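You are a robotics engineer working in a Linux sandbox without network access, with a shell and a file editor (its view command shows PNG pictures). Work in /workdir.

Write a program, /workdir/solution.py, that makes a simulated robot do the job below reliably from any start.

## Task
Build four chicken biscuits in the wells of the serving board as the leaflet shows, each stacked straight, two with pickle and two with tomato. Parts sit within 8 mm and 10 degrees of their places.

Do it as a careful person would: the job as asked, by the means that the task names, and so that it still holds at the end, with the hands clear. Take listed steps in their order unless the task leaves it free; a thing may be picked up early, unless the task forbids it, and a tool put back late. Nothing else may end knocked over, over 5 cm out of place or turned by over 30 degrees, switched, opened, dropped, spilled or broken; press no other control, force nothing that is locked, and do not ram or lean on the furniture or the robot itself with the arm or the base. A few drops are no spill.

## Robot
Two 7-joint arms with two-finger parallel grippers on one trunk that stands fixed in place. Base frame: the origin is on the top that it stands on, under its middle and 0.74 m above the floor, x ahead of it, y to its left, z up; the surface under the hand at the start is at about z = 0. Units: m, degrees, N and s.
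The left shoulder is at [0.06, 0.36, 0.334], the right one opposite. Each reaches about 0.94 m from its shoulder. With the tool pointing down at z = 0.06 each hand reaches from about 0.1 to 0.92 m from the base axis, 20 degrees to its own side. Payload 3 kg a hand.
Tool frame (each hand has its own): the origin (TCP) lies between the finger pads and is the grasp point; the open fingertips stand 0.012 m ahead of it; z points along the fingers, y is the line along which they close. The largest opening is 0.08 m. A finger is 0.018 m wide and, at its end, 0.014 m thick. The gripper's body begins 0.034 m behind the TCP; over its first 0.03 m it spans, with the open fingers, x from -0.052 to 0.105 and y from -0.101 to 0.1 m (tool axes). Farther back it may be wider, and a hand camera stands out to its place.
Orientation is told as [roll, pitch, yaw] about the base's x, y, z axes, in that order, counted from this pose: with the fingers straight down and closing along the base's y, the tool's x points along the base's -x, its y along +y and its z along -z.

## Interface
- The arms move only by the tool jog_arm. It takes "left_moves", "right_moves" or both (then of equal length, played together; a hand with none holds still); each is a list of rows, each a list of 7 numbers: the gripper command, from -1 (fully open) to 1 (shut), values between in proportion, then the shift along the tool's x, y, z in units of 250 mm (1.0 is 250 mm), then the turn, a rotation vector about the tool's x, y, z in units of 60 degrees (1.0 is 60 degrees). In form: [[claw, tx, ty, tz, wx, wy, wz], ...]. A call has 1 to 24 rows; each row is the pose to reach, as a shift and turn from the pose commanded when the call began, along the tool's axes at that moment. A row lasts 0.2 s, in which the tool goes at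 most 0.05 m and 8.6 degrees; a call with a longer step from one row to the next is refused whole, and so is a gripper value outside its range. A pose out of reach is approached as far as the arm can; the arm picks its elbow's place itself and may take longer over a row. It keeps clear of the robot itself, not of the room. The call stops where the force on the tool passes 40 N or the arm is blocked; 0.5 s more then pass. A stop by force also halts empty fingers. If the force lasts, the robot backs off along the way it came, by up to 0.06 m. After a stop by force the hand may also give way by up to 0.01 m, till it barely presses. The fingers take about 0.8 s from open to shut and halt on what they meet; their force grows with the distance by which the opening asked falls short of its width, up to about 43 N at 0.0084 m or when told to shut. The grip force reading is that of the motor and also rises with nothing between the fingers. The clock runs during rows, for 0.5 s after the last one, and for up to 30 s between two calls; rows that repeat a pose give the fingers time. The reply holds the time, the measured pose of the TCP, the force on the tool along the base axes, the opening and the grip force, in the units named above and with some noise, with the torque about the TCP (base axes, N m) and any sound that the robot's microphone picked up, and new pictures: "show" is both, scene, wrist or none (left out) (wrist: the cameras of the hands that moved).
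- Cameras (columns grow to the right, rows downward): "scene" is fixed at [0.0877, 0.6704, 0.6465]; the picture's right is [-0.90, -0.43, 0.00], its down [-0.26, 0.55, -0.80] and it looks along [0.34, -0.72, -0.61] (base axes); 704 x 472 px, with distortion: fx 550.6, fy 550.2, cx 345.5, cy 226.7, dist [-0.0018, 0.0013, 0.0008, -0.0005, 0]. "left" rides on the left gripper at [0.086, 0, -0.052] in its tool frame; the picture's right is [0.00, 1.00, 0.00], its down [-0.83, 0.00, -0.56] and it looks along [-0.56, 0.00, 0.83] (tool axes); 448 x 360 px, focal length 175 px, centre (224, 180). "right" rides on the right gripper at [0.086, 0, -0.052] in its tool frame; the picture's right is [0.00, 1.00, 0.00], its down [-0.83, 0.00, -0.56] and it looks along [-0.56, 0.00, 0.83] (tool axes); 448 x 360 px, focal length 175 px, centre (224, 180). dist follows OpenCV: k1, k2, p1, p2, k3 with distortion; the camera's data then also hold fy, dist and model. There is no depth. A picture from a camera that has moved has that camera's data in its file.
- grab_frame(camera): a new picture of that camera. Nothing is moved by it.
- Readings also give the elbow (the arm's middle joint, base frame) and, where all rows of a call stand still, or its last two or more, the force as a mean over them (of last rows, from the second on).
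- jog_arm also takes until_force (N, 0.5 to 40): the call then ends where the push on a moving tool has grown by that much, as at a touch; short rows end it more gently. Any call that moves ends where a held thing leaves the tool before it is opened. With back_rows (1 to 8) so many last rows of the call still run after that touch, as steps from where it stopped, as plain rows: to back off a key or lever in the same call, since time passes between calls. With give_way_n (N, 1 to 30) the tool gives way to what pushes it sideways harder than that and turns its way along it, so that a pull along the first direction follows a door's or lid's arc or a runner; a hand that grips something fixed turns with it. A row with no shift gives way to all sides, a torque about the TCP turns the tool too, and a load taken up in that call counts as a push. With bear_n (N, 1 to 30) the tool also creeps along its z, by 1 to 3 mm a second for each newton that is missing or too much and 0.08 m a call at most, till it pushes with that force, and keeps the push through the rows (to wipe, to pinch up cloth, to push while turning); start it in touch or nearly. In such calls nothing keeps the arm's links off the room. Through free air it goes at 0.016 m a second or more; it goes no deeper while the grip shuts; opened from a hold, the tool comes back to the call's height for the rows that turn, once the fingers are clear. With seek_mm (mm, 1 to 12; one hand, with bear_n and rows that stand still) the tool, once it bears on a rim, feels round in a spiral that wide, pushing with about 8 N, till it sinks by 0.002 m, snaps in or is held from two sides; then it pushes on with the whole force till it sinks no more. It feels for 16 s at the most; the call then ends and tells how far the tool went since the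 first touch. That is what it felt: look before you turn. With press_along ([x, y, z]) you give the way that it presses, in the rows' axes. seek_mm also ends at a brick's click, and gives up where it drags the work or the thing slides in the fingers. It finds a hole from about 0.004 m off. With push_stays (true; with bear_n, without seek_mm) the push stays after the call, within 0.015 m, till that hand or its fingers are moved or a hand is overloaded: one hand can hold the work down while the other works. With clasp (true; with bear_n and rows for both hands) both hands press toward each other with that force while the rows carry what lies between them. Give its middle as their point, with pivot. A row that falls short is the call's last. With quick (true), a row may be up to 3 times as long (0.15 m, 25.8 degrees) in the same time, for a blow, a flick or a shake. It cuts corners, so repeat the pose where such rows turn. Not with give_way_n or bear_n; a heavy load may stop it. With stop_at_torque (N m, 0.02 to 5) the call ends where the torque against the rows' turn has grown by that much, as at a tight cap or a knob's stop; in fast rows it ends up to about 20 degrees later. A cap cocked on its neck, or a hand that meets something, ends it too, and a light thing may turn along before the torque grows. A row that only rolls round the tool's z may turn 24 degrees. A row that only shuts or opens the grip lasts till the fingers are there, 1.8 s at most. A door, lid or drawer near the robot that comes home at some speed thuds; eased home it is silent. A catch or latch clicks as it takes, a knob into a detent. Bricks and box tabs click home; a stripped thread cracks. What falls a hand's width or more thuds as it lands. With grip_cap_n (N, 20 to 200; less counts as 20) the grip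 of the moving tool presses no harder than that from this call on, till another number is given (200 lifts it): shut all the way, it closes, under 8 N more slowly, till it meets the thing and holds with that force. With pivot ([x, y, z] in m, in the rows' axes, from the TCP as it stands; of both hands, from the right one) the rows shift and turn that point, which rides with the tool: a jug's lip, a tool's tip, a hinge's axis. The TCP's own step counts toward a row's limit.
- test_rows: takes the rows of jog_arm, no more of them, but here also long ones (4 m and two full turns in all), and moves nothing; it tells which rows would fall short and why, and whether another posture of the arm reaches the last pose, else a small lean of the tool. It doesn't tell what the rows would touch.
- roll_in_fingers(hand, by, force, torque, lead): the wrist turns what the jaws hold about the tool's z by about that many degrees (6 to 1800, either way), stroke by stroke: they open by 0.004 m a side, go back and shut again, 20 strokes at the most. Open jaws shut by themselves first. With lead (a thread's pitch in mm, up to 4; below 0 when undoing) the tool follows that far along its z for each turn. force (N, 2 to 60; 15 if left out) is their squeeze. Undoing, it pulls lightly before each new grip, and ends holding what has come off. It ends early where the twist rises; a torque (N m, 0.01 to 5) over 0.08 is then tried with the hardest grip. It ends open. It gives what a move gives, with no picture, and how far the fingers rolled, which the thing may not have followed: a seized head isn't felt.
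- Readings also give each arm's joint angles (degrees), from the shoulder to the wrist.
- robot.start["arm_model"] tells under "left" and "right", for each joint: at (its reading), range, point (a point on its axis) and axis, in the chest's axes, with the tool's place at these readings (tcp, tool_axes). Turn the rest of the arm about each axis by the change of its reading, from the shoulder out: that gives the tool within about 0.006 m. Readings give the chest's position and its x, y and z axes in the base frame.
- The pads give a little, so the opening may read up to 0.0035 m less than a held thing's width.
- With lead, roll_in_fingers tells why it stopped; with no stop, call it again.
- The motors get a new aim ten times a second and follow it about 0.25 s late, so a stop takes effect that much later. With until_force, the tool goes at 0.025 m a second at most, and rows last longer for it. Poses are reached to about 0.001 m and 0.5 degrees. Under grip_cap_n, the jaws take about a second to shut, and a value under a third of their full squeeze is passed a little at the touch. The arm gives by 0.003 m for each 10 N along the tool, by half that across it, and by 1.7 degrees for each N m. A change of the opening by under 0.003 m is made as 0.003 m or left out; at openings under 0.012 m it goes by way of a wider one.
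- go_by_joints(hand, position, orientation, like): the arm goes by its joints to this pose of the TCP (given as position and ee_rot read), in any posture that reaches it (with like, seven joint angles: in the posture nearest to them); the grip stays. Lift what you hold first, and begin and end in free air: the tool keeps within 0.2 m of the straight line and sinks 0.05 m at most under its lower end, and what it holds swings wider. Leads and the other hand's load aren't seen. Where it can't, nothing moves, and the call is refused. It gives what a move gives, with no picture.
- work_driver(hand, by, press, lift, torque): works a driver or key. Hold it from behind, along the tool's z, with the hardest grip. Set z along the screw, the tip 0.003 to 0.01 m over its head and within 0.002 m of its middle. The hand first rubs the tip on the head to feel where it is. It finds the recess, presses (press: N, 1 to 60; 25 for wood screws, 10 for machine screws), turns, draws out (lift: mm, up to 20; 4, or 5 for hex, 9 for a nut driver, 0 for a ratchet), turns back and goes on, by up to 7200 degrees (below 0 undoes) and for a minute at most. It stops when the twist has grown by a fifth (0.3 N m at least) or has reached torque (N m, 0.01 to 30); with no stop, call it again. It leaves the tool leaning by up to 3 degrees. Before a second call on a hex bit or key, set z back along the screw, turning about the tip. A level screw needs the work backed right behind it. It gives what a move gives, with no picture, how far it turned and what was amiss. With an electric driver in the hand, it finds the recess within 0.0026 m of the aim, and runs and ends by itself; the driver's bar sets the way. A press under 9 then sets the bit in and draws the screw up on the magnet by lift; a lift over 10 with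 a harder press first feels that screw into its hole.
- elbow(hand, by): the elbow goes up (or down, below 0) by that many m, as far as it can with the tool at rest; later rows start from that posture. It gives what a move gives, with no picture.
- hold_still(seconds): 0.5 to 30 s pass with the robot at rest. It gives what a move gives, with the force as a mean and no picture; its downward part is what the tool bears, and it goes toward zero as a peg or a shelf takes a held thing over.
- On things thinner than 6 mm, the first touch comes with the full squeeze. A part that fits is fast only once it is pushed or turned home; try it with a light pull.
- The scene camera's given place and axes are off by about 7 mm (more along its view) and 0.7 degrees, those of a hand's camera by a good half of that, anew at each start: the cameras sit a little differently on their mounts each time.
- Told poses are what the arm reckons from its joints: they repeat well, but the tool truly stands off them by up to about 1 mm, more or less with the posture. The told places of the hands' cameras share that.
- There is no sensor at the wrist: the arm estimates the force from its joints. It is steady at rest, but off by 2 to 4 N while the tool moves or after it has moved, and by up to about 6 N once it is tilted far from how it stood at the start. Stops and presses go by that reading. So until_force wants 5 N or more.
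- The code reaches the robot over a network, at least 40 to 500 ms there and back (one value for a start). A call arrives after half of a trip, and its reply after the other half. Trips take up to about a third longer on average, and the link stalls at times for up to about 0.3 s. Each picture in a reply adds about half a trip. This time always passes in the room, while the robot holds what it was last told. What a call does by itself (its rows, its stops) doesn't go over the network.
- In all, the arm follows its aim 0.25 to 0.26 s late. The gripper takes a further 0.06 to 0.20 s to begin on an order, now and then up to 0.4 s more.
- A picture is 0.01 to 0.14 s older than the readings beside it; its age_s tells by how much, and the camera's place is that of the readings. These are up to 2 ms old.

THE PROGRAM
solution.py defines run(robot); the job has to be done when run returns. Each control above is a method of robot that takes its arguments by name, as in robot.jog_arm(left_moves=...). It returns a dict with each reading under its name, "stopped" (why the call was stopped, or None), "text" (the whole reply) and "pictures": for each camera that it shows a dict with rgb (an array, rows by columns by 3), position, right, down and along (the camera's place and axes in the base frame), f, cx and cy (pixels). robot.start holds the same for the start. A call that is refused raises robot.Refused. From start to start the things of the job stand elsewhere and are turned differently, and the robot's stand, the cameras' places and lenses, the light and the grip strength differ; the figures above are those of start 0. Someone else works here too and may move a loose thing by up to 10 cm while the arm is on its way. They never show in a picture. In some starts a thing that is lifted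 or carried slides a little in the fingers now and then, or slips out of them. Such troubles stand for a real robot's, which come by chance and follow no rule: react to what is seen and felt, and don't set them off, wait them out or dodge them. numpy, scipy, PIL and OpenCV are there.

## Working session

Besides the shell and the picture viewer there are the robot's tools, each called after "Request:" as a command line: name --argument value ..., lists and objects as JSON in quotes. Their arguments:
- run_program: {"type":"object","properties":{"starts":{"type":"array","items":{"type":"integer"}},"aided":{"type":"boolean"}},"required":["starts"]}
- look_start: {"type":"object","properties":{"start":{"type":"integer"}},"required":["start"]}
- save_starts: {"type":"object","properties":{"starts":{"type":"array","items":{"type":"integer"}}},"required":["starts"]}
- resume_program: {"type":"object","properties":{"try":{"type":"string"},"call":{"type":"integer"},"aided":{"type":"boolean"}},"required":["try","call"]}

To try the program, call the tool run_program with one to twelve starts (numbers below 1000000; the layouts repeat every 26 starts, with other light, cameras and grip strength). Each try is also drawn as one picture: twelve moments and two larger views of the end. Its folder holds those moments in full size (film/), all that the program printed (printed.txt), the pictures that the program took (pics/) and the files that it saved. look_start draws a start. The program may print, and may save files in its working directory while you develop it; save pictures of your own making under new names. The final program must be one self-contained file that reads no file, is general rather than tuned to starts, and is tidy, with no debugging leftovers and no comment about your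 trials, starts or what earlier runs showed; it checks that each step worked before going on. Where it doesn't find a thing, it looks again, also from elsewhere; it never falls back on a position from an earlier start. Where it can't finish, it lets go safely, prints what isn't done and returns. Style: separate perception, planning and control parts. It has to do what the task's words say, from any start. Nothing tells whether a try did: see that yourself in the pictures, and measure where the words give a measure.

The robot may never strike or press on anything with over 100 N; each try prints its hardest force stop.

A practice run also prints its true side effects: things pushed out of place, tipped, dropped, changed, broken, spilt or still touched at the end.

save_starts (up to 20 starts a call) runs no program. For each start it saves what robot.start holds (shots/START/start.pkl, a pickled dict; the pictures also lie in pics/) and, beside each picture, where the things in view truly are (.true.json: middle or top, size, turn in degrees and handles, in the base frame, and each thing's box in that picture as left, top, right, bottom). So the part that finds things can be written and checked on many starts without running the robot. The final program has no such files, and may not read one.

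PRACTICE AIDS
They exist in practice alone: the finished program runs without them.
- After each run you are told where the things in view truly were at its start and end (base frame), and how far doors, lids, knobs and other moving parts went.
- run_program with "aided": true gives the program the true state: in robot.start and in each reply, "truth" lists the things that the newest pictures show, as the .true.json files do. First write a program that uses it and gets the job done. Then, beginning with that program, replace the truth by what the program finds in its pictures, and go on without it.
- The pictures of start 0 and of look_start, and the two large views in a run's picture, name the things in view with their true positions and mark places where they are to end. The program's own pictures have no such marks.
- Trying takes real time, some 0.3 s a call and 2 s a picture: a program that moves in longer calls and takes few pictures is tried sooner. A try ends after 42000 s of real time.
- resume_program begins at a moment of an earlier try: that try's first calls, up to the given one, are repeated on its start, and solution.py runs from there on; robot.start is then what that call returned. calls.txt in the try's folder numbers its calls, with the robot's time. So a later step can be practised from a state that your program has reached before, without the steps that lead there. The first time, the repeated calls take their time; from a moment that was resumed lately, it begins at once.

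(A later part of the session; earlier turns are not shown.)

```bash
cd /workdir && cat src/c_plan.py src/d_control.py
```

```text
# ======================================================================================================
# Planning
# ======================================================================================================

SIDES = {'left': 1, 'right': -1}
SHOULDER = np.array([0.06, 0.36])
COLUMN_RADIUS = 0.085       # of the arm's own foot under its shoulder
FOLD_WITHIN = 0.305         # nearer to its column the hand picks only with the wrist folded over
NEAREST_REACH = 0.157       # with the hand upright; each degree of outward lean gains a millimetre
STRAIGHT_WITHIN = 0.004     # a part farther from its place than this is set again
LAYERS = 4
WRIST_ROOM = 0.215          # a hand that hovers nearer to its column leans outward to keep its wrist this far off
WRIST_HEIGHT = 0.21
FOLDED_HEIGHT = 0.06        # at which the hand travels with its wrist folded over
HOVER = 0.036               # over the grasp
FINGER_TIP = 0.012
JAW_GAP = 0.008             # the jaws pass a part opened this much wider than it is
FINGER_SPOTS = np.array([(x, y) for x in (-0.009, 0.0, 0.009) for y in (0.0, 0.007, 0.014)])
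BODY_SPOTS = np.array([(x, y, -0.034) for x in (-0.04, 0.0, 0.04) for y in (-0.101, -0.05, 0.0, 0.05, 0.101)]
                      + [(x, y, -0.04) for x in (0.07, 0.105) for y in (-0.022, 0.022)])


@dataclass(frozen=True)
class Grasp:
    offset: np.ndarray      # from the part's foot to the TCP
    yaw: float
    lean: float
    hover_lean: float
    folded: bool
    cost: float

    def pose(self, foot, share_of_hover=0.0):
        """On the way from the grasp (0) to the hover over it (1)."""
        lean = self.lean + share_of_hover * (self.hover_lean - self.lean)
        return hand_pose(foot + self.offset + UP * HOVER * share_of_hover, self.yaw, lean)


@dataclass(eq=False)
class Part:
    kind: Kind
    foot: np.ndarray
    placings: int = 0

    @property
    def top(self):
        return self.foot[2] + self.kind.height


@dataclass
class World:
    """What is known of the table."""
    board: Frame = None
    trays: dict = field(default_factory=dict)
    cobs: np.ndarray = field(default_factory=lambda: np.zeros((0, 2)))
    loose: list = field(default_factory=list)
    stacks: list = field(default_factory=lambda: [[] for _ in WELLS])
    failed_grasps: list = field(default_factory=list)

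    @property
    def parts(self):
        return self.loose + [part for stack in self.stacks for part in stack]

    def place_in(self, well, level):
        """Where the foot of a stack's part belongs."""
        height = WELL_FLOOR + sum(kind.height for kind in recipe(well)[:level])
        return at_height(self.board.to_base(WELLS[well]), height)

    def move_board(self, frame):
        """What is stacked on the board goes with it."""
        if self.board and abs(wrapped(frame.yaw - self.board.yaw)) < 90:
            for part in (part for stack in self.stacks for part in stack):
                part.foot = at_height(frame.to_base(self.board.to_own(part.foot)), part.foot[2])
        self.board = frame

    def floor_at(self, xy):
        if outline_gap(self.board.to_own(xy), BOARD_OUTLINE) < 0:
            in_well = np.linalg.norm(WELLS - self.board.to_own(xy), axis=1).min() < 0.004
            return WELL_FLOOR if in_well else BOARD_TOP
        if any(np.all(np.abs(tray.to_own(xy)) < TRAY_HALF_SIZE) for tray in self.trays.values()):
            return TRAY_FLOOR
        return 0.0

    def settled(self, kind, foot):
        """The foot with the exact height of the floor, unless the part lies on something else."""
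        floor = self.floor_at(foot)
        rim = at_height(foot[:2] + circle(16) * (kind.diameter / 2 - 0.003), floor + 0.004)
        leeway = 0.0075 if self.clearance(rim, None) > 0 else 0.002
        return at_height(foot, floor) if foot[2] < floor + leeway else foot

    def count_missing(self, kind):
        needed = sum(recipe(well).count(kind) for well in range(len(WELLS)))
        return needed - sum(part.kind is kind for part in self.parts)

    def add(self, part):
        """A part that lies as it should on its stack counts as placed."""
        for well, stack in enumerate(self.stacks):
            if part.kind is (recipe(well) + (None,))[len(stack)] and len(stack) == min(map(len, self.stacks)):
                place = self.place_in(well, len(stack))
                if distance(part.foot, place) < STRAIGHT_WITHIN and abs(part.foot[2] - place[2]) < 0.004:
                    part.foot = at_height(part.foot, place[2])
                    return stack.append(part)
        self.loose.append(part)

    def remove(self, part):
        for group in [self.loose] + self.stacks:
            if part in group:
                group.remove(part)

    def clearance(self, points, ignoring):
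        """The least level gap between these points and whatever stands as high as they lie."""
        gaps = [0.1]
        for point in points:
            low = point[2] - 0.002
            gaps += [distance(point, part.foot) - part.kind.diameter / 2 for part in self.parts
                     if part is not ignoring and part.top > low]
            if low < TRAY_RIM:
                gaps += [abs(outline_gap(tray.to_own(point), TRAY.outline) + TRAY_RIM_WIDTH / 2) - TRAY_RIM_WIDTH / 2
                         for tray in self.trays.values()]
            if point[2] < BOARD_TOP:
                gaps.append(outline_gap(self.board.to_own(point), BOARD_OUTLINE))
            if low < COB_TOP and len(self.cobs):
                gaps.append(np.linalg.norm(self.cobs - point[:2], axis=1).min() - 0.005)
        return min(gaps)

    def carry_height(self):
        """For the TCP, so that a held part passes over everything on the board and the trays."""
        return max([BOARD_TOP] + [part.top for part in self.parts]) + 0.04


def recipe(well):
    return BASE, CHICKEN, WELL_SLICES[well], CROWN


def next_move(world):
    """The part to take next and its well. The part is None if none is known for it, both if all is built."""
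    for well, stack in enumerate(world.stacks):
        if stack and stack[-1].placings < 3 and not covered(world, stack[-1]):
            if distance(stack[-1].foot, world.place_in(well, len(stack) - 1)) > STRAIGHT_WITHIN:
                return stack[-1], well
    level = min(len(stack) for stack in world.stacks)
    if level == LAYERS:
        return None, None
    wells = [well for well, stack in enumerate(world.stacks) if len(stack) == level]
    shoulder = shoulder_of(recipe(0)[level].hand)
    wells.sort(key=lambda well: -distance(world.place_in(well, level), shoulder))
    for well in wells:
        if not any(part.kind is recipe(well)[level] for part in world.loose):
            return None, well
    parts = [part for part in world.loose if any(part.kind is recipe(well)[level] for well in wells)]
    part = max(parts, key=lambda part: (part.foot[2] > TRAY_FLOOR and part.foot[2], distance(part.foot, shoulder)))
    return part, next(well for well in wells if recipe(well)[level] is part.kind)


def covered(world, part):
    """Whether a loose part lies on this one."""
    return any(other.foot[2] > part.foot[2] and distance(other.foot, part.foot) < 0.045 for other in world.loose)


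def outline_gap(xy, outline):
    """Below zero inside the outline."""
    return -cv2.pointPolygonTest((outline * 1000).astype(np.float32), (xy[0] * 1000.0, xy[1] * 1000.0), True) / 1000


def shoulder_of(hand):
    return SHOULDER * (1, SIDES[hand])


def hand_pose(position, yaw=0.0, lean=0.0):
    """At yaw 0 the camera is on the robot's side of the fingers; a lean above 0 raises the camera."""
    turn = Rotation.from_euler('ZY', (yaw, lean), degrees=True).as_matrix()
    return Pose(np.array(position, float), turn @ FINGERS_DOWN)


def own_side_pose(hand, x, y, z, yaw=0.0, lean=0.0):
    """A pose told for the left hand, mirrored for the right one."""
    return hand_pose((x, SIDES[hand] * y, z), SIDES[hand] * yaw, lean)


def tool_at(start, hand, joints):
    """The pose of the tool at these joint angles."""
    model = start['arm_model'][hand]
    position, axes = np.array(model['tcp']), np.array(model['tool_axes']).T
    for index in reversed(range(len(joints))):
        point, axis = np.array(model['point'][index]), np.array(model['axis'][index])
        turn = Rotation.from_rotvec(axis * (joints[index] - model['at'][index]), degrees=True).as_matrix()
        position, axes = point + turn @ (position - point), turn @ axes
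    chest = np.array(start['chest axes']).T
    return Pose(start['chest position'] + chest @ position, chest @ axes)


def pose_gap(a, b):
    """A degree counts as a millimetre."""
    turn = Rotation.from_matrix(a.axes.T @ b.axes).magnitude()
    return float(np.linalg.norm(a.position - b.position) + np.degrees(turn) / 1000)


def raised(pose, z):
    return Pose(at_height(pose.position, z), pose.axes)


def path_between(start, goal, shoulder, step):
    """Poses along the straight line, bent outward where it would pass too near the arm's own column."""
    turn = Rotation.from_matrix(goal.axes @ start.axes.T).as_rotvec(degrees=True)
    count = int(max(1, np.ceil(np.linalg.norm(goal.position - start.position) / step),
                    np.ceil(np.linalg.norm(turn) / 7.5)))
    nearest = min(distance(start.position, shoulder), distance(goal.position, shoulder), 0.32)
    poses = []
    for share in np.arange(1, count + 1) / count:
        position = start.position + share * (goal.position - start.position)
        position[:2] = shoulder + (position[:2] - shoulder) * max(1.0, nearest / distance(position, shoulder))
        poses.append(Pose(position, Rotation.from_rotvec(share * turn, degrees=True).as_matrix() @ start.axes))
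    return poses


def plan_grasps(world, hand, part):
    """Ways to take a part by its rim, the best first."""
    shoulder = shoulder_of(hand)
    radius, outward = distance(part.foot, shoulder), bearing(part.foot[:2] - shoulder)
    folded = bool(radius < FOLD_WITHIN and abs(outward) < 72 and part.foot[2] < WELL_FLOOR)
    stances = [(0.0, 0.0)]
    if folded and radius < 0.175:
        stances += [(0.005, 0.0), (0.006, -8.0), (0.007, -15.0), (0.008, -19.0), (0.010, -23.0)]
    grasps = []
    for off_centre, lean in stances:
        for turn in np.arange(-80, 81, 10.0):
            yaw = turn + (outward + 180 if folded else 0)
            lift = part.kind.grasp_height + 0.009 * np.sin(np.radians(-lean))
            offset = at_height(-heading(yaw) * off_centre, lift)
            pose = hand_pose(part.foot + offset, yaw, lean)
            reach = distance(pose.position, shoulder)
            if reach > NEAREST_REACH + lean / 1000:
                hover_lean = min(lean, -np.degrees(max(0.0, WRIST_ROOM - reach) / WRIST_HEIGHT))
                failures = sum(pose_gap(pose, failed) < 0.014 for failed in world.failed_grasps)
                cost = abs(turn) / 90 + off_centre * 100 - lean / 4 + 3 * failures + crowding(world, hand, part, pose)
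                grasps.append(Grasp(offset, yaw, lean, hover_lean, folded, cost))
    return sorted(grasps, key=lambda grasp: grasp.cost)


def crowding(world, hand, part, pose):
    """Grows as the fingers or the hand come near anything but the part."""
    finger = at_height(FINGER_SPOTS + (0, (part.kind.diameter + JAW_GAP) / 2), FINGER_TIP)
    fingers = pose.position + np.concatenate([finger, finger * (1, -1, 1)]) @ pose.axes.T
    body = pose.position + BODY_SPOTS @ pose.axes.T
    to_column = np.linalg.norm(body[:, :2] - shoulder_of(hand), axis=1).min() - COLUMN_RADIUS
    to_post = body[:, 0].min() - 0.09 if np.abs(body[:, 1]).min() < 0.05 else 0.1
    to_leaflet = max(0.51, part.foot[0] + 0.055) - body[:, 0].max()
    finger_gap = world.clearance(fingers, part)
    body_gap = min(world.clearance(body, part), to_column, to_post, to_leaflet)
    return (max(0.0, 0.005 - finger_gap) / 0.004) ** 2 + (max(0.0, 0.015 - body_gap) / 0.008) ** 2


def plan_placing_yaws(world, hand, part, place):
    """Turns of the hand for setting a part down, the best first."""
    def cost(yaw):
        pose = hand_pose(place + UP * part.kind.grasp_height, yaw)
        return abs(yaw) / 90 + crowding(world, hand, Part(part.kind, place), pose)
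    return sorted(SIDES[hand] * np.arange(-90, 46, 15.0), key=cost)


def free_spots(world, hand, kind, near, folded):
    """Clear places beside the board that the hand reaches as its wrist is now, the nearest first."""
    least, most = (0.19, FOLD_WITHIN - 0.01) if folded else (FOLD_WITHIN + 0.025, 0.55)
    for xy in sorted(grid_round(near, 0.3, 0.01).reshape(-1, 2), key=lambda xy: distance(xy, near)):
        if least < distance(xy, shoulder_of(hand)) < most and 0.15 < xy[0] < 0.45 and abs(xy[1]) < 0.48:
            spot = at_height(xy, world.floor_at(xy))
            rim = spot + at_height(circle(16) * kind.diameter / 2, 0.001)
            if spot[2] <= TRAY_FLOOR and world.clearance(np.vstack([spot, rim]), None) > 0.014:
                yield spot
# ======================================================================================================
# Control
# ======================================================================================================

FULL_OPENING = 0.08
SQUEEZE = 0.0022            # the smallest change of the opening that the jaws make; it holds without denting
MAX_ROWS = 24
# Joint angles between which the wrist is folded over (True) and back (False).
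WRIST_GATES = {False: np.array([25.0, -10, 0, 165, 0, 25, 0]), True: np.array([58.0, 13, -45, 147, -157, -25, -27])}


class Trouble(Exception):
    """A step did not work, and the job has to look again."""


class Hand:
    """One arm with its gripper and its camera."""

    def __init__(self, robot, name):
        self.robot, self.name = robot, name
        self.reading = robot.start
        self.asked_opening = FULL_OPENING
        self.mount = Mount()

    @property
    def pose(self):
        turn = Rotation.from_euler('xyz', self.reading[self.name + '_ee_rot'], degrees=True).as_matrix()
        return Pose(np.array(self.reading[self.name + '_position'], float), turn @ FINGERS_DOWN)

    @property
    def joints(self):
        return np.array(self.reading[self.name + '_joint angles'], float)

    @property
    def folded(self):
        return bool(abs(self.joints[4]) > 90)

    @property
    def opening(self):
        return self.reading[self.name + '_grip_width']

    @property
    def grip_force(self):
        return self.reading[self.name + '_gripper_force']

    def _rows(self, poses):
        here = self.pose
        claw = 1 - 2 * self.asked_opening / FULL_OPENING
        rows = [[claw, *((pose.position - here.position) @ here.axes / 0.25),
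                 *(Rotation.from_matrix(here.axes.T @ pose.axes).as_rotvec(degrees=True) / 60)] for pose in poses]
        return {self.name + '_moves': np.array(rows).tolist()}

    def can_reach(self, *poses):
        return 'every row is in reach' in self.robot.test_rows(**self._rows(poses))['text']

    def move(self, *goals, step=0.04, **options):
        """Goes through the goals. A call that fell short, or ended as a held part seemed to leave, is followed up."""
        goals, stalls = list(goals), 0
        while stalls < 3:
            path, ends = [], []
            for goal in goals:
                path += path_between(path[-1] if path else self.pose, goal, shoulder_of(self.name), step)
                ends.append(len(path))
            rows = (path + path[-1:])[:MAX_ROWS]
            self.reading = self.robot.jog_arm(**self._rows(rows), **options)
            stopped = self.reading['stopped']
            if stopped and 'left the tool' not in stopped:
                raise Trouble(f'the {self.name} hand was {stopped}')
            done = np.argmin([pose_gap(self.pose, pose) for pose in rows]) + 1
            if done >= len(path) and pose_gap(self.pose, goals[-1]) < 0.004:
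                return
            stalls += done < MAX_ROWS - 1
            goals = [goal for goal, end in zip(goals, ends) if end > done] or goals[-1:]
        raise Trouble(f'the {self.name} hand did not reach its goal')

    def grip(self, opening):
        self.asked_opening = float(opening)
        self.reading = self.robot.jog_arm(**self._rows([self.pose]))

    def squeeze(self, kind):
        """Closes almost up to the part, then by the least step."""
        for closer in (0.0, 0.0007, 0.0014, 0.0021):
            self.grip(kind.diameter + kind.pre_gap - closer)
            self.grip(self.opening - SQUEEZE)
            if kind.height < 0.01 or self.grip_force > 1.7:
                return
            self.grip(kind.diameter + JAW_GAP)
        raise Trouble(f'the jaws did not meet a {kind.name}')

    def photograph(self):
        return self.robot.grab_frame(camera=self.name)['pictures'][self.name], self.pose, self.opening

    def look(self):
        picture, pose, opening = self.photograph()
        return View(picture, self.mount, pose, opening)

    def set_folded(self, folded):
        """Folds the wrist over or back. That happens in the free air beside the board."""
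        if folded == self.folded:
            return
        entry = tool_at(self.robot.start, self.name, WRIST_GATES[self.folded])
        level = np.clip(self.pose.position[2], FOLDED_HEIGHT, entry.position[2]) if self.folded else entry.position[2]
        self.move(raised(entry, level), entry, step=0.03)
        self.take_posture(WRIST_GATES[folded])

    def take_posture(self, joints, splits=3):
        """Goes by the joints; a way that is refused is tried again in two halves."""
        goal = tool_at(self.robot.start, self.name, joints)
        orientation = Rotation.from_matrix(goal.axes @ FINGERS_DOWN).as_euler('xyz', degrees=True)
        try:
            for _ in range(3):
                self.reading = self.robot.go_by_joints(hand=self.name, position=goal.position.tolist(),
                                                       orientation=orientation.tolist(), like=joints.tolist())
                if pose_gap(self.pose, goal) < 0.006:
                    return
        except self.robot.Refused:
            if splits:
                self.take_posture((self.joints + joints) / 2, splits - 1)
                return self.take_posture(joints, splits - 1)
        raise Trouble(f'the {self.name} wrist did not turn over')
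```

```bash
cd /workdir && cat src/e_job.py src/z_dev.py
```

```text
# ======================================================================================================
# The job
# ======================================================================================================

# Poses of the left hand as x, y, z, yaw and lean; those of the right hand are their mirror images.
PARK = (0.40, 0.38, 0.25)
TRAY_VIEW = (0.34, 0.26, 0.19, 0, 30)
MIDDLE_VIEW = (0.38, 0.02, 0.19, 0, 30)
CALIBRATION_VIEWS = (TRAY_VIEW, (0.37, 0.30, 0.13, 45, 20), (0.33, 0.20, 0.13, -55, 20), MIDDLE_VIEW)
SURVEY_VIEWS = ((0.35, 0.15, 0.18, 0, 34), (0.36, 0.34, 0.18, 0, 34), (0.43, 0.32, 0.17, 0, 22),
                (0.43, 0.15, 0.17, 0, 22), (0.43, -0.03, 0.17, 0, 22), (0.33, -0.03, 0.17, 0, 30))
FURTHER_VIEWS = ((0.38, -0.03, 0.26, -20, 20), (0.32, 0.10, 0.24, -30, 36), (0.40, 0.20, 0.26, -20, 15),
                 (0.36, 0.30, 0.26, 0, 38), (0.40, 0.42, 0.24, 20, 30))
TABLE_MIDDLE = np.array([0.29, 0.0])
GUARD_FORCE = 10
MAX_SETBACKS = 16

Hold = namedtuple('Hold', 'part offset normal')     # the held part's foot and its normal, in the tool's axes


class Job:
    def __init__(self, robot):
        self.robot = robot
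        self.hands = {name: Hand(robot, name) for name in SIDES}
        self.world = World()
        self.hand = None        # the one that is out of its parking place
        self.hold = None

    # ---------------------------------------------------------------------------------------- getting about

    def use(self, name):
        """Turns to this hand, once the other one has made room."""
        if self.hand and self.hand.name != name:
            self.park()
        self.hand = self.hands[name]

    def park(self):
        hand = self.hand
        hand.set_folded(False)
        pose = own_side_pose(hand.name, *PARK)
        hand.move(raised(pose, max(PARK[2], hand.pose.position[2])), pose, step=0.045)

    def travel(self, goal, step=0.04):
        """Up, across and down to a pose in the free air."""
        here, folded = self.hand.pose, self.hand.folded
        height = FOLDED_HEIGHT if folded else self.world.carry_height()
        goals = [raised(here, height)] if here.position[2] < height - 0.008 else []
        if folded and here.position[2] > height + 0.008:
            goals.append(raised(here, height))
        if goal.position[2] < height - 0.008:
            goals.append(raised(goal, height))
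        self.hand.move(*goals, goal, step=step)

    # ---------------------------------------------------------------------------------------- looking

    def look_from(self, pose):
        self.hand.set_folded(False)
        self.travel(own_side_pose(self.hand.name, *pose))
        view = self.hand.look()
        if self.hold:
            view.hide(body_points(self.hold.part.kind, *self.held_pose()))
        return view

    def look_for(self, kind, foot):
        """The foot of a part that should lie near this one; if the hand does not see it, it looks from higher up."""
        hand = self.hand
        view = hand.look()
        sightings = find_parts(view, kind, foot[2], foot, 0.02)
        if not sightings:
            start = hand.pose
            away = at_height(heading(bearing(start.position[:2] - shoulder_of(hand.name))) * 0.04, 0.025)
            hand.move(Pose(start.position + away, start.axes))
            sightings = find_parts(hand.look(), kind, foot[2], foot, 0.02)
            hand.move(start)
        if not sightings:
            raise Trouble(f'a {kind.name} is not where it should be')
        return sightings[0].foot, view

    def calibrate(self):
        """Corrects the hand's camera by the parts on its tray, and takes stock of that side."""
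        hand = self.hand
        views = [self.look_from(pose) for pose in CALIBRATION_VIEWS]
        hand.mount.balance_white([view.picture for view in views[:3]])
        views = [View(view.picture, hand.mount, view.tool, view.opening) for view in views]
        centre = TABLE_MIDDLE + (0, 0.25 * SIDES[hand.name])
        for _ in range(3):
            tracks = group_sightings([s for view in views for kind in KINDS if kind.hand == hand.name
                                      for s in find_parts(view, kind, TRAY_FLOOR, centre, 0.28) if s.quality > 0.65])
            calibrate_mount(hand.mount, [track for track in tracks if len(track) > 1])
        self.world.trays[hand.name] = find_slab(views[0], TRAY, centre, 0.15)
        if hand.name == 'right':
            self.world.cobs = find_cobs(views[0], centre, 0.35)
        self.find_board(views[-1])
        self.note_loose(views)

    def board_view(self):
        board = self.world.board
        x, y = np.clip((board.x + 0.09, board.y * SIDES[self.hand.name]), (0.32, -0.12), (0.42, 0.15))
        return x, y, 0.19, 0, 30

    def find_board(self, view=None):
        """Gives the view in which it was found."""
        world = self.world
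        for pose in (self.board_view() if world.board else MIDDLE_VIEW,) + FURTHER_VIEWS[:3]:
            view = view or self.look_from(pose)
            board = find_slab(view, BOARD, TABLE_MIDDLE, 0.2, world.board)
            if board:
                world.move_board(board)
                return view
            view = None
        raise Trouble('the board was not found')

    def note_loose(self, views):
        """Replaces what is known of the loose parts of this hand's kinds."""
        world = self.world
        kinds = [kind for kind in KINDS if kind.hand == self.hand.name]
        world.loose = [part for part in world.loose if part.kind not in kinds]
        centre = TABLE_MIDDLE + (0, 0.12 * SIDES[self.hand.name])
        found = []
        for kind in kinds:
            feet = [foot for foot in locate_parts(views, kind, centre, 0.4)
                    if all(np.linalg.norm(foot - part.foot) > 0.012 for part in world.parts if part.kind is kind)]
            found += [(kind, foot) for foot in feet[:world.count_missing(kind)]]
        for kind, foot in sorted(found, key=lambda pair: pair[1][2]):
            world.add(Part(kind, world.settled(kind, foot)))

    def unseen_stacks(self, views):
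        """Notes where the top part of each stack is. Gives the stacks whose top is not there."""
        unseen = []
        for stack in self.world.stacks:
            if stack and not covered(self.world, stack[-1]):
                top = stack[-1]
                sightings = [s for view in views for s in find_parts(view, top.kind, top.foot[2], top.foot, 0.02)]
                if sightings:
                    top.foot = np.median([s.foot for s in sightings], axis=0)
                else:
                    unseen.append(stack)
        return unseen

    def survey(self, poses=SURVEY_VIEWS):
        """Takes stock of this hand's side and of the board."""
        self.hand.asked_opening = FULL_OPENING
        views = [self.look_from(pose) for pose in poses]
        views.append(self.find_board())
        self.note_loose(views)
        for stack in self.unseen_stacks(views):
            stack.pop()
            self.note_loose(views)

    def inspect_board(self):
        self.hand.asked_opening = FULL_OPENING
        views = [self.find_board()]
        if self.unseen_stacks(views) and self.unseen_stacks(views + [self.look_from(FURTHER_VIEWS[0])]):
            raise Trouble('a stack is not as it was left')

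    # ---------------------------------------------------------------------------------------- taking

    def choose_grasp(self, part):
        hand = self.hand
        grasps = plan_grasps(self.world, hand.name, part)
        if grasps:
            hand.set_folded(grasps[0].folded)
        for grasp in grasps[:60]:
            if hand.can_reach(grasp.pose(part.foot, 1.0), grasp.pose(part.foot)):
                return grasp
        raise Trouble(f'a {part.kind.name} is out of reach')

    def newcomers(self, view, part):
        """Parts that have been put beside this one since the last survey."""
        world = self.world
        if part.foot[2] > TRAY_FLOOR:
            return []
        return [Part(kind, s.foot) for kind in KINDS if kind.hand == self.hand.name
                for s in find_parts(view, kind, part.foot[2], part.foot, 0.085)
                if s.quality > 0.7 and all(distance(s.foot, known.foot) > 0.015 for known in world.parts)]

    def pick(self, part):
        """Takes the part and lifts it a little. Gives the grasp."""
        hand, world, kind = self.hand, self.world, part.kind
        for _ in range(4):
            grasp = self.choose_grasp(part)
            world.failed_grasps.append(grasp.pose(part.foot))
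            hand.asked_opening = kind.diameter + JAW_GAP
            self.travel(grasp.pose(part.foot, 1.0))
            expected, (part.foot, view) = part.foot, self.look_for(kind, part.foot)
            newcomers = self.newcomers(view, part)
            if distance(part.foot, expected) < 0.006 and not newcomers:
                break
            world.loose += newcomers
            world.failed_grasps.pop()
        else:
            raise Trouble(f'a {kind.name} does not lie still')
        pose = grasp.pose(part.foot)
        hand.move(grasp.pose(part.foot, min(1.0, (kind.height + FINGER_TIP + 0.008 - kind.grasp_height) / HOVER)))
        hand.move(pose, step=0.005, until_force=GUARD_FORCE)
        hand.squeeze(kind)
        world.remove(part)
        self.hold = Hold(part, -grasp.offset @ pose.axes, UP @ pose.axes)
        outward = at_height(heading(bearing(part.foot[:2] - shoulder_of(hand.name))), 0.0)
        hand.move(grasp.pose(part.foot + outward * (0.012 if grasp.hover_lean else 0.0), 1.0), step=0.012)
        self.check_hold()
        world.failed_grasps.pop()
        return grasp

    def held_pose(self):
        """The held part's foot and its normal."""
        tool = self.hand.pose
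        return tool.position + tool.axes @ self.hold.offset, tool.axes @ self.hold.normal

    def check_hold(self):
        """Notes where the held part sits now. Gives the view."""
        hand, kind = self.hand, self.hold.part.kind
        view = hand.look()
        foot, normal = self.held_pose()
        fit = find_held(view, kind, foot, normal)
        if fit is None or (hand.grip_force < 0.6 and face_match(view, kind, fit.foot, normal) < 0.7):
            self.hold = None
            raise Trouble(f'a {kind.name} slipped out of the fingers')
        if np.linalg.norm(fit.foot - foot) > 0.0025:
            self.hold = self.hold._replace(offset=(fit.foot - view.tool.position) @ view.tool.axes)
        view.hide(body_points(kind, *self.held_pose()))
        return view

    # ---------------------------------------------------------------------------------------- placing

    def placing_pose(self, place, yaw):
        """The pose in which the held part stands level on the place."""
        normal = self.hold.normal
        axes = hand_pose(place, yaw, np.degrees(np.arctan2(normal[0], -normal[2]))).axes
        return Pose(place - axes @ self.hold.offset, axes)

    def set_down(self, place, yaw):
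        """Lowers the held part onto the place, lets go and rises."""
        hand, part = self.hand, self.hold.part
        pose = self.placing_pose(place, yaw)
        height = pose.position[2]
        hand.move(raised(pose, max(hand.pose.position[2], height + HOVER)), raised(pose, height + 0.012), step=0.018)
        try:
            hand.move(raised(pose, height + 0.0005), step=0.004, until_force=GUARD_FORCE)
        except Trouble:
            if hand.pose.position[2] > height + 0.007:
                raise
        hand.grip(part.kind.diameter + JAW_GAP)
        self.hold, part.foot = None, place
        hand.move(raised(pose, height + HOVER), step=0.015)

    def put_aside(self):
        """Lays the held part on a clear spot nearby."""
        hand, world, part = self.hand, self.world, self.hold.part
        for spot in islice(free_spots(world, hand.name, part.kind, hand.pose.position, hand.folded), 40):
            middle = bearing(shoulder_of(hand.name) - spot[:2]) if hand.folded else 0.0
            for yaw in middle + np.array([0, -30, 30, -60, 60]):
                pose = self.placing_pose(spot, yaw)
                over = raised(pose, pose.position[2] + HOVER)
                if crowding(world, hand.name, Part(part.kind, spot), pose) < 0.5 and hand.can_reach(over, pose):
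                    self.travel(over, step=0.025)
                    self.set_down(spot, yaw)
                    world.loose.append(part)
                    return
        raise Trouble(f'there is no room to lay a {part.kind.name} aside')

    def hover_over(self, well):
        """Brings the held part to where the camera sees its place. Gives the yaw and the pose."""
        hand, world = self.hand, self.world
        place = world.place_in(well, len(world.stacks[well]))
        for yaw in plan_placing_yaws(world, hand.name, self.hold.part, place):
            pose = self.placing_pose(place, yaw)
            over = Pose(pose.position + at_height(heading(yaw) * 0.025, 0.045), pose.axes)
            if hand.can_reach(over, pose):
                self.travel(over, step=0.03)
                return yaw, over
        raise Trouble('a well is out of reach')

    def well_confirmed(self, view, well):
        """Whether the view shows the well, or the top of its stack, where it is thought to be."""
        world = self.world
        if world.stacks[well]:
            top = world.stacks[well][-1]
            return any(distance(s.foot, top.foot) < 0.005 for s in find_parts(view, top.kind, top.foot[2], top.foot, 0.02))
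        board, quality = fit_slab(view, BOARD, world.board)
        return quality > 0.5 and distance(board.to_base(WELLS[well]), world.place_in(well, 0)) < 0.005

    def place(self, well):
        hand, world = self.hand, self.world
        part, stack = self.hold.part, world.stacks[well]
        hand.set_folded(False)
        yaw, over = self.hover_over(well)
        if not self.well_confirmed(self.check_hold(), well):
            if stack in self.unseen_stacks([self.find_board(), self.look_from(FURTHER_VIEWS[0])]):
                raise Trouble('a stack is not as it was left')
            yaw, over = self.hover_over(well)
            self.check_hold()
        self.set_down(world.place_in(well, len(stack)), yaw)
        hand.move(over)
        part.foot = self.look_for(part.kind, part.foot)[0]
        part.placings += 1
        stack.append(part)

    def bring(self, part, well):
        self.use(part.kind.hand)
        if self.pick(part).lean:
            self.put_aside()
            self.pick(part)
        self.place(well)

    # ---------------------------------------------------------------------------------------- the whole

    def withdraw(self):
        """Frees the hand and takes it out of the way of the parts."""
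        hand = self.hand
        if not self.hold:
            hand.grip(min(max(hand.opening + 0.004, hand.asked_opening), FULL_OPENING))
        here = hand.pose
        if hand.folded:
            outward = heading(bearing(here.position[:2] - shoulder_of(hand.name)))
            hand.move(Pose(at_height(here.position[:2] + 0.015 * outward, FOLDED_HEIGHT), here.axes), step=0.012)
        else:
            hand.move(raised(here, max(here.position[2], self.world.carry_height())), step=0.015)
        if self.hold:
            self.check_hold()
            self.put_aside()

    def build(self):
        """Moves parts till a look at the board shows all stacks finished."""
        world = self.world
        inspected = None
        while True:
            part, well = next_move(world)
            level = min(len(stack) for stack in world.stacks)
            if level and level != inspected and (part is None or part in world.loose):
                inspected = level
                self.inspect_board()
            elif well is None:
                return
            elif part is None:
                self.use(recipe(well)[level].hand)
                self.survey(SURVEY_VIEWS + FURTHER_VIEWS)
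                if next_move(world)[0] is None and level == min(len(stack) for stack in world.stacks):
                    raise SystemExit('missing')
            else:
                self.bring(part, well)

    def note(self, trouble):
        print(trouble)

    def do(self):
        for self.hand in self.hands.values():
            self.park()
        for name in ('right', 'left'):
            self.use(name)
            self.calibrate()
        troubled = False
        for _ in range(MAX_SETBACKS):
            try:
                if troubled:
                    self.withdraw()
                    self.survey()
                self.build()
                break
            except Trouble as trouble:
                self.note(trouble)
                troubled = True
        self.park()


def run(robot):
    Job(robot).do()


# ---------------- development recorder (not part of the final program)
import pickle as _pk, sys as _sys, traceback as _tb
_out = open('out.txt', 'w')
def say(*a): print(*a, file=_out, flush=True)
_REC = []; _JOB = []
_TN = {'biscuit base': BASE, 'biscuit crown': CROWN, 'fried chicken round': CHICKEN, 'tomato slice': TOMATO, 'pickle slice': PICKLE}
def _chain(n=5):
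    who = _sys._getframe(2); chain = []
    while who and len(chain) < n: chain.append(who.f_code.co_name); who = who.f_back
    return chain
class _Spy:
    def __init__(s, r): s._r = r; s.start = r.start; s.Refused = r.Refused; s.n = 0; s.t = 0; s.truth = None; s.sq = []
    def __getattr__(s, name):
        f = getattr(s._r, name)
        def call(**k):
            s.n += 1; chain = _chain()
            try: L = f(**k)
            except s.Refused as e:
                s.n -= 1; say('  !! call', s.n, name, 'REFUSED', str(e)[:100]); raise
            s.t = L.get('time_s', s.t)
            if L.get('truth') is not None and L.get('pictures'): s.truth = L['truth']
            if name == 'jog_arm' and 'squeeze' in chain: s.sq += ['%.1f/%.1f' % (L[h + '_grip_width'] * 1000, L[h + '_gripper_force']) for h in SIDES if h + '_moves' in k]
            odd = [x for x in L if 'reach' in x or 'sound' in x]
            if name != 'test_rows' and (L.get('stopped') or odd):
                h = k.get('hand') or [x for x in k if 'moves' in x][0].split('_')[0]
                say('  !! call', s.n, name, '<'.join(chain), 't', s.t, str(L.get('stopped')).split('; the commanded')[0], [(x, L[x]) for x in odd], L.get(h + '_position'), L.get(h + '_contact_force'), L.get(h + '_gripper_force'))
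            return L
        return call
_photo = Hand.photograph
def _photograph(self):
    res = _photo(self); spy = self.robot; job = _JOB[0]
    who = _sys._getframe(2); tag = '<'.join([c for c in _chain(5)[1:] if c[0] not in '~<'][:2]); pose = res[1]
    kind = who.f_locals.get('kind') if who.f_code.co_name in ('look_for', 'check_hold') else None
    w = job.world
    _REC.append(dict(n=spy.n, t=spy.t, tag=tag, hand=self.name, pic=dict(res[0], rgb=cv2.imencode('.jpg', res[0]['rgb'], [cv2.IMWRITE_JPEG_QUALITY, 98, cv2.IMWRITE_JPEG_SAMPLING_FACTOR, cv2.IMWRITE_JPEG_SAMPLING_FACTOR_444])[1]), pos=pose.position, axes=pose.axes, opening=res[2], truth=spy.truth,
                     kind=getattr(kind, 'name', None), mount=(self.mount.shift, self.mount.turn, self.mount.gains), F=self.grip_force, q=self.joints,
                     held=job.hold and job.hold[1:], board=w.board and (w.board.x, w.board.y, w.board.yaw), trays={k: v and (v.x, v.y, v.yaw) for k, v in w.trays.items()},
                     loose=[(p.kind.name, p.foot) for p in w.loose], stacks=[[(p.kind.name, p.foot) for p in s] for s in w.stacks]))
    msg = ''
    T = [t for t in spy.truth or [] if t['name'] in _TN and (kind is None or _TN[t['name']] is kind)]
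    if T and kind:
        t = min(T, key=lambda t: np.linalg.norm(np.array(t['centre']) - pose.position))
        rel = (np.array(t['centre']) - UP * kind.height / 2 - pose.position) @ pose.axes * 1000
        msg = '%s %s rel %s tilt %s' % (kind.name[-8:], t['centre'], rel.round(1).tolist(), t['tilt'])
        if not np.allclose(t['size'], (kind.diameter, kind.diameter, kind.height), atol=0.0011): msg += ' size %s' % t['size']
    say('   ', spy.n, tag, 't %.0f' % spy.t, self.name[0], pose.position.round(4).tolist(), 'w', res[2], 'F', self.grip_force, msg, ' '.join(spy.sq)); spy.sq = []
    return res
Hand.photograph = _photograph
Job.note = lambda self, e: say('TROUBLE', self.hands['left'].robot.n, e)
def _wrap(cls, name, after):
    f = getattr(cls, name)
    def g(self, *a, **k):
        r = f(self, *a, **k); after(self, r, *a, **k); return r
    g.__code__ = g.__code__.replace(co_name='~' + name); setattr(cls, name, g)
_wrap(Job, '__init__', lambda self, r, robot: _JOB.append(self))
_wrap(Job, 'choose_grasp', lambda self, g, part: say('  grasp', part.kind.name, part.foot.round(4).tolist(), 'r %.3f' % distance(part.foot, shoulder_of(self.hand.name)), 'off %.0f yaw %.0f lean %.0f/%.0f fold %d cost %.2f' % (np.hypot(*g.offset[:2]) * 1000, g.yaw, g.lean, g.hover_lean, g.folded, g.cost)))
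_fh = find_held
def find_held(view, kind, foot, normal):
    f = _fh(view, kind, foot, normal)
    say('      held', f and (((f.foot - view.tool.position) @ view.tool.axes * 1000).round(1).tolist(), 'q %.2f face %.2f' % (f.quality, face_match(view, kind, f.foot, normal)))); return f
_wrap(Job, 'place', lambda self, r, well: say('      placed', well, self.world.stacks[well][-1].foot.round(4).tolist(), 'off %.1f' % (1000 * distance(self.world.stacks[well][-1].foot, self.world.place_in(well, 0)))))
_wrap(Job, 'find_board', lambda self, r, *a: say('  board %.4f %.4f %.1f' % (self.world.board.x, self.world.board.y, self.world.board.yaw)))
_wrap(Job, 'note_loose', lambda self, r, views: say('  loose', [(p.kind.name[-8:], p.foot.round(3).tolist()) for p in self.world.loose if p.kind.hand == self.hand.name]))
_wrap(Job, 'unseen_stacks', lambda self, r, views: say('  stacks', [(len(s), s and round(1000 * distance(s[-1].foot, self.world.place_in(w, 0)), 1)) for w, s in enumerate(self.world.stacks)], 'UNSEEN %d' % len(r) if r else ''))
_wrap(Job, 'well_confirmed', lambda self, r, view, well: r or say('  UNCONFIRMED', well))
_run = run
def run(robot):
    try: _run(_Spy(robot))
    except BaseException: say(_tb.format_exc())
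    _pk.dump(_REC, open('rec.pkl', 'wb'))
```

```bash
cd /workdir && cat tmp/dev.py tmp/res.py tmp/ev.sh; ls runs | tail -20; ls runs/029_start11 | head; 
```

```text
import pickle,glob,time,sys,numpy as np,cv2
exec(open('/workdir/src/a_common.py').read()+open('/workdir/src/b_percept.py').read()+open('/workdir/src/c_plan.py').read())
NAME={'biscuit base':BASE,'biscuit crown':CROWN,'fried chicken round':CHICKEN,'tomato slice':TOMATO,'pickle slice':PICKLE}
def toolpose(p,rpy): return Pose(np.array(p),Rotation.from_euler('xyz',rpy,degrees=True).as_matrix()@FINGERS_DOWN)
def trueboard(T):
    for t in T:
        if 'board' in t['name']:
            yaw=t['yaw']+90; c=np.array(t['centre'][:2])-0.035*heading(yaw); return Frame(c[0],c[1],wrapped(yaw))
def draw(v,sights=(),board=None,s=2):
    im=v.picture['rgb'][...,::-1].copy(); im[v.clear<1]=im[v.clear<1]//2+(60,0,0)
    im=cv2.resize(im,None,fx=s,fy=s,interpolation=cv2.INTER_CUBIC)
    for x in sights:
        P,n,w=silhouette(v,x.kind,x.foot)
        for p,ww in zip(v.project(P),w): cv2.circle(im,tuple(((p+.5)*s-.5).round().astype(int).tolist()),1,(0,255,0) if not ww else (255,0,255),-1)
        cv2.putText(im,'%s %.2f'%(x.kind.name.split()[-2 if 'slice' in x.kind.name or 'round' in x.kind.name else -1][:3],x.quality),tuple((v.project(x.foot)*s-(20,0)).astype(int).tolist()),0,0.4,(255,0,0),1)
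    if board:
        cv2.polylines(im,[((v.project(at_height(board.to_base(BOARD_OUTLINE),BOARD_TOP))+.5)*s).astype(np.int32)],True,(0,255,255),1)
    return im
def sheet(ims,cols,out='/workdir/tmp/a.png'):
    ims=list(ims)
    while len(ims)%cols: ims.append(ims[0]*0)
    cv2.imwrite(out,np.vstack([np.hstack(ims[i:i+cols]) for i in range(0,len(ims),cols)]))
KN={k.name:k for k in KINDS}
def load(run):
    R=pickle.load(open(f'/workdir/runs/{run}/rec.pkl','rb'))
    for r in R: r['pic']['rgb']=cv2.imdecode(r['pic']['rgb'],1)
    return R
def view(r,mount=None): return View(r['pic'],Mount(*(mount or r['mount'])),Pose(r['pos'],r['axes']),r['opening'])
def label(im,s): cv2.putText(im,s,(4,im.shape[0]-8),0,0.5,(0,255,0),1); return im
def face_fill(v,k,foot):
    P=foot+at_height(np.concatenate([circle(12)*k.diameter*f for f in (0.12,0.25,0.37)]),k.height); px=v.project(P); ok=sample(v.clear,px[None])[0]>0.99
    return float(sample(v.colour_match(k),px[None])[0][ok].mean())

def truepart(r,k):
    T=[t for t in r['truth'] or [] if NAME.get(t['name']) is k]
    if not T: return None
    t=min(T,key=lambda t:np.linalg.norm(np.array(t['centre'])-r['pos'])); return np.array(t['centre'])-UP*k.height/2
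def mounts(R):
    M={}
    for h in SIDES:
        c=[r for r in R if r['hand']==h and r['tag'].startswith('calib')]
        m=Mount(); m.balance_white([r['pic'] for r in c[:3]]); last=[r for r in R if r['hand']==h][-1]['mount']; M[h]=(last[0],last[1],m.gains)
    return M
"""summary of runs: python tmp/res.py 029"""
exec(open('/workdir/tmp/dev.py').read())
import re,os
for pre in sys.argv[1:]:
  for d in sorted(glob.glob(f'/workdir/runs/{pre}*')):
    if not os.path.exists(d+'/rec.pkl'): print(d,'no rec'); continue
    R=pickle.load(open(d+'/rec.pkl','rb')); out=open(d+'/out.txt').read()
    last={}; 
    errs=[]; B=None
    for r in R:
        if r['truth']: B=trueboard(r['truth']) or B
    # every sighting of a placed part in the last views
    for r in R:
        for t in r['truth'] or []:
            k=NAME.get(t['name'])
            if k and B:
                o=np.linalg.norm(WELLS-B.to_own(np.array(t['centre'])),axis=1); w=o.argmin()
                if o[w]<0.02 and k in recipe(w) and abs(t['centre'][2]-k.height/2-WELL_FLOOR-sum(x.height for x in recipe(w)[:recipe(w).index(k)]))<0.005: last[w,k.name]=(o[w]*1000,t['tilt'],r['n'])
    sl=[]
    for r in R:
        if r['tag']=='check_hold<place':
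            k=KN[r['kind']]; T=[t for t in r['truth'] or [] if NAME.get(t['name']) is k and np.linalg.norm(np.array(t['centre'])-r['pos'])<0.03]
            if T:
                rel=(np.array(T[0]['centre'])-UP*k.height/2-r['pos'])@r['axes']*1000-(0,0,k.grasp_height*1000)
                if np.abs(rel).max()>2.5 or T[0]['tilt']>5: sl.append('%d:%s x%.0f z%.0f t%d'%(r['n'],k.name[-5:],rel[0],rel[2],T[0]['tilt']))
    e=np.array([v[:2] for v in last.values()]) if last else np.zeros((1,2))
    print(os.path.basename(d),'t %.0f placed %d max %.1f tilt %d'%(R[-1]['t'],len(last),e[:,0].max(),e[:,1].max()),'placings',out.count('placed'),'board err %.1f'%(1000*max(distance(B.to_base(w),Frame(*R[-1]['board']).to_base(w)) for w in WELLS)) if B else '','slid',sl)
    for l in out.splitlines():
        if re.search(r'TROUBLE|UNCONF|UNSEEN|!!|^\S*(Error|Exit|Refused|Trouble)',l) and not re.search('squeeze.*left the tool|go_by_joints REFUSED',l): print('     ',re.sub(r'stopped in row|\(left hand\)|\(right hand\)|out of reach, approached as far as the arm can|jog_arm','',l.strip())[:170])
# events of runs: sh tmp/ev.sh 025
for d in /workdir/runs/$1*; do echo "== $(basename $d)"; grep -E "TROUBLE|UNCONF|UNSEEN|!!|^[A-Za-z]*(Error|Exit|Refused|Trouble)" $d/out.txt | grep -vE "squeeze.*left the tool|go_by_joints REFUSED" | cut -c1-${2:-200} | head -${3:-14}; done
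022_start0
023_start0
024_start0
025_start0
025_start12
025_start6
026_start12
027_start0
028_start0
028_start12
028_start9
029_start1
029_start10
029_start11
029_start2
029_start3
029_start4
029_start5
029_start7
029_start8
calls.txt
film
film.png
out.txt
pics
printed.txt
rec.pkl
solution.py
```

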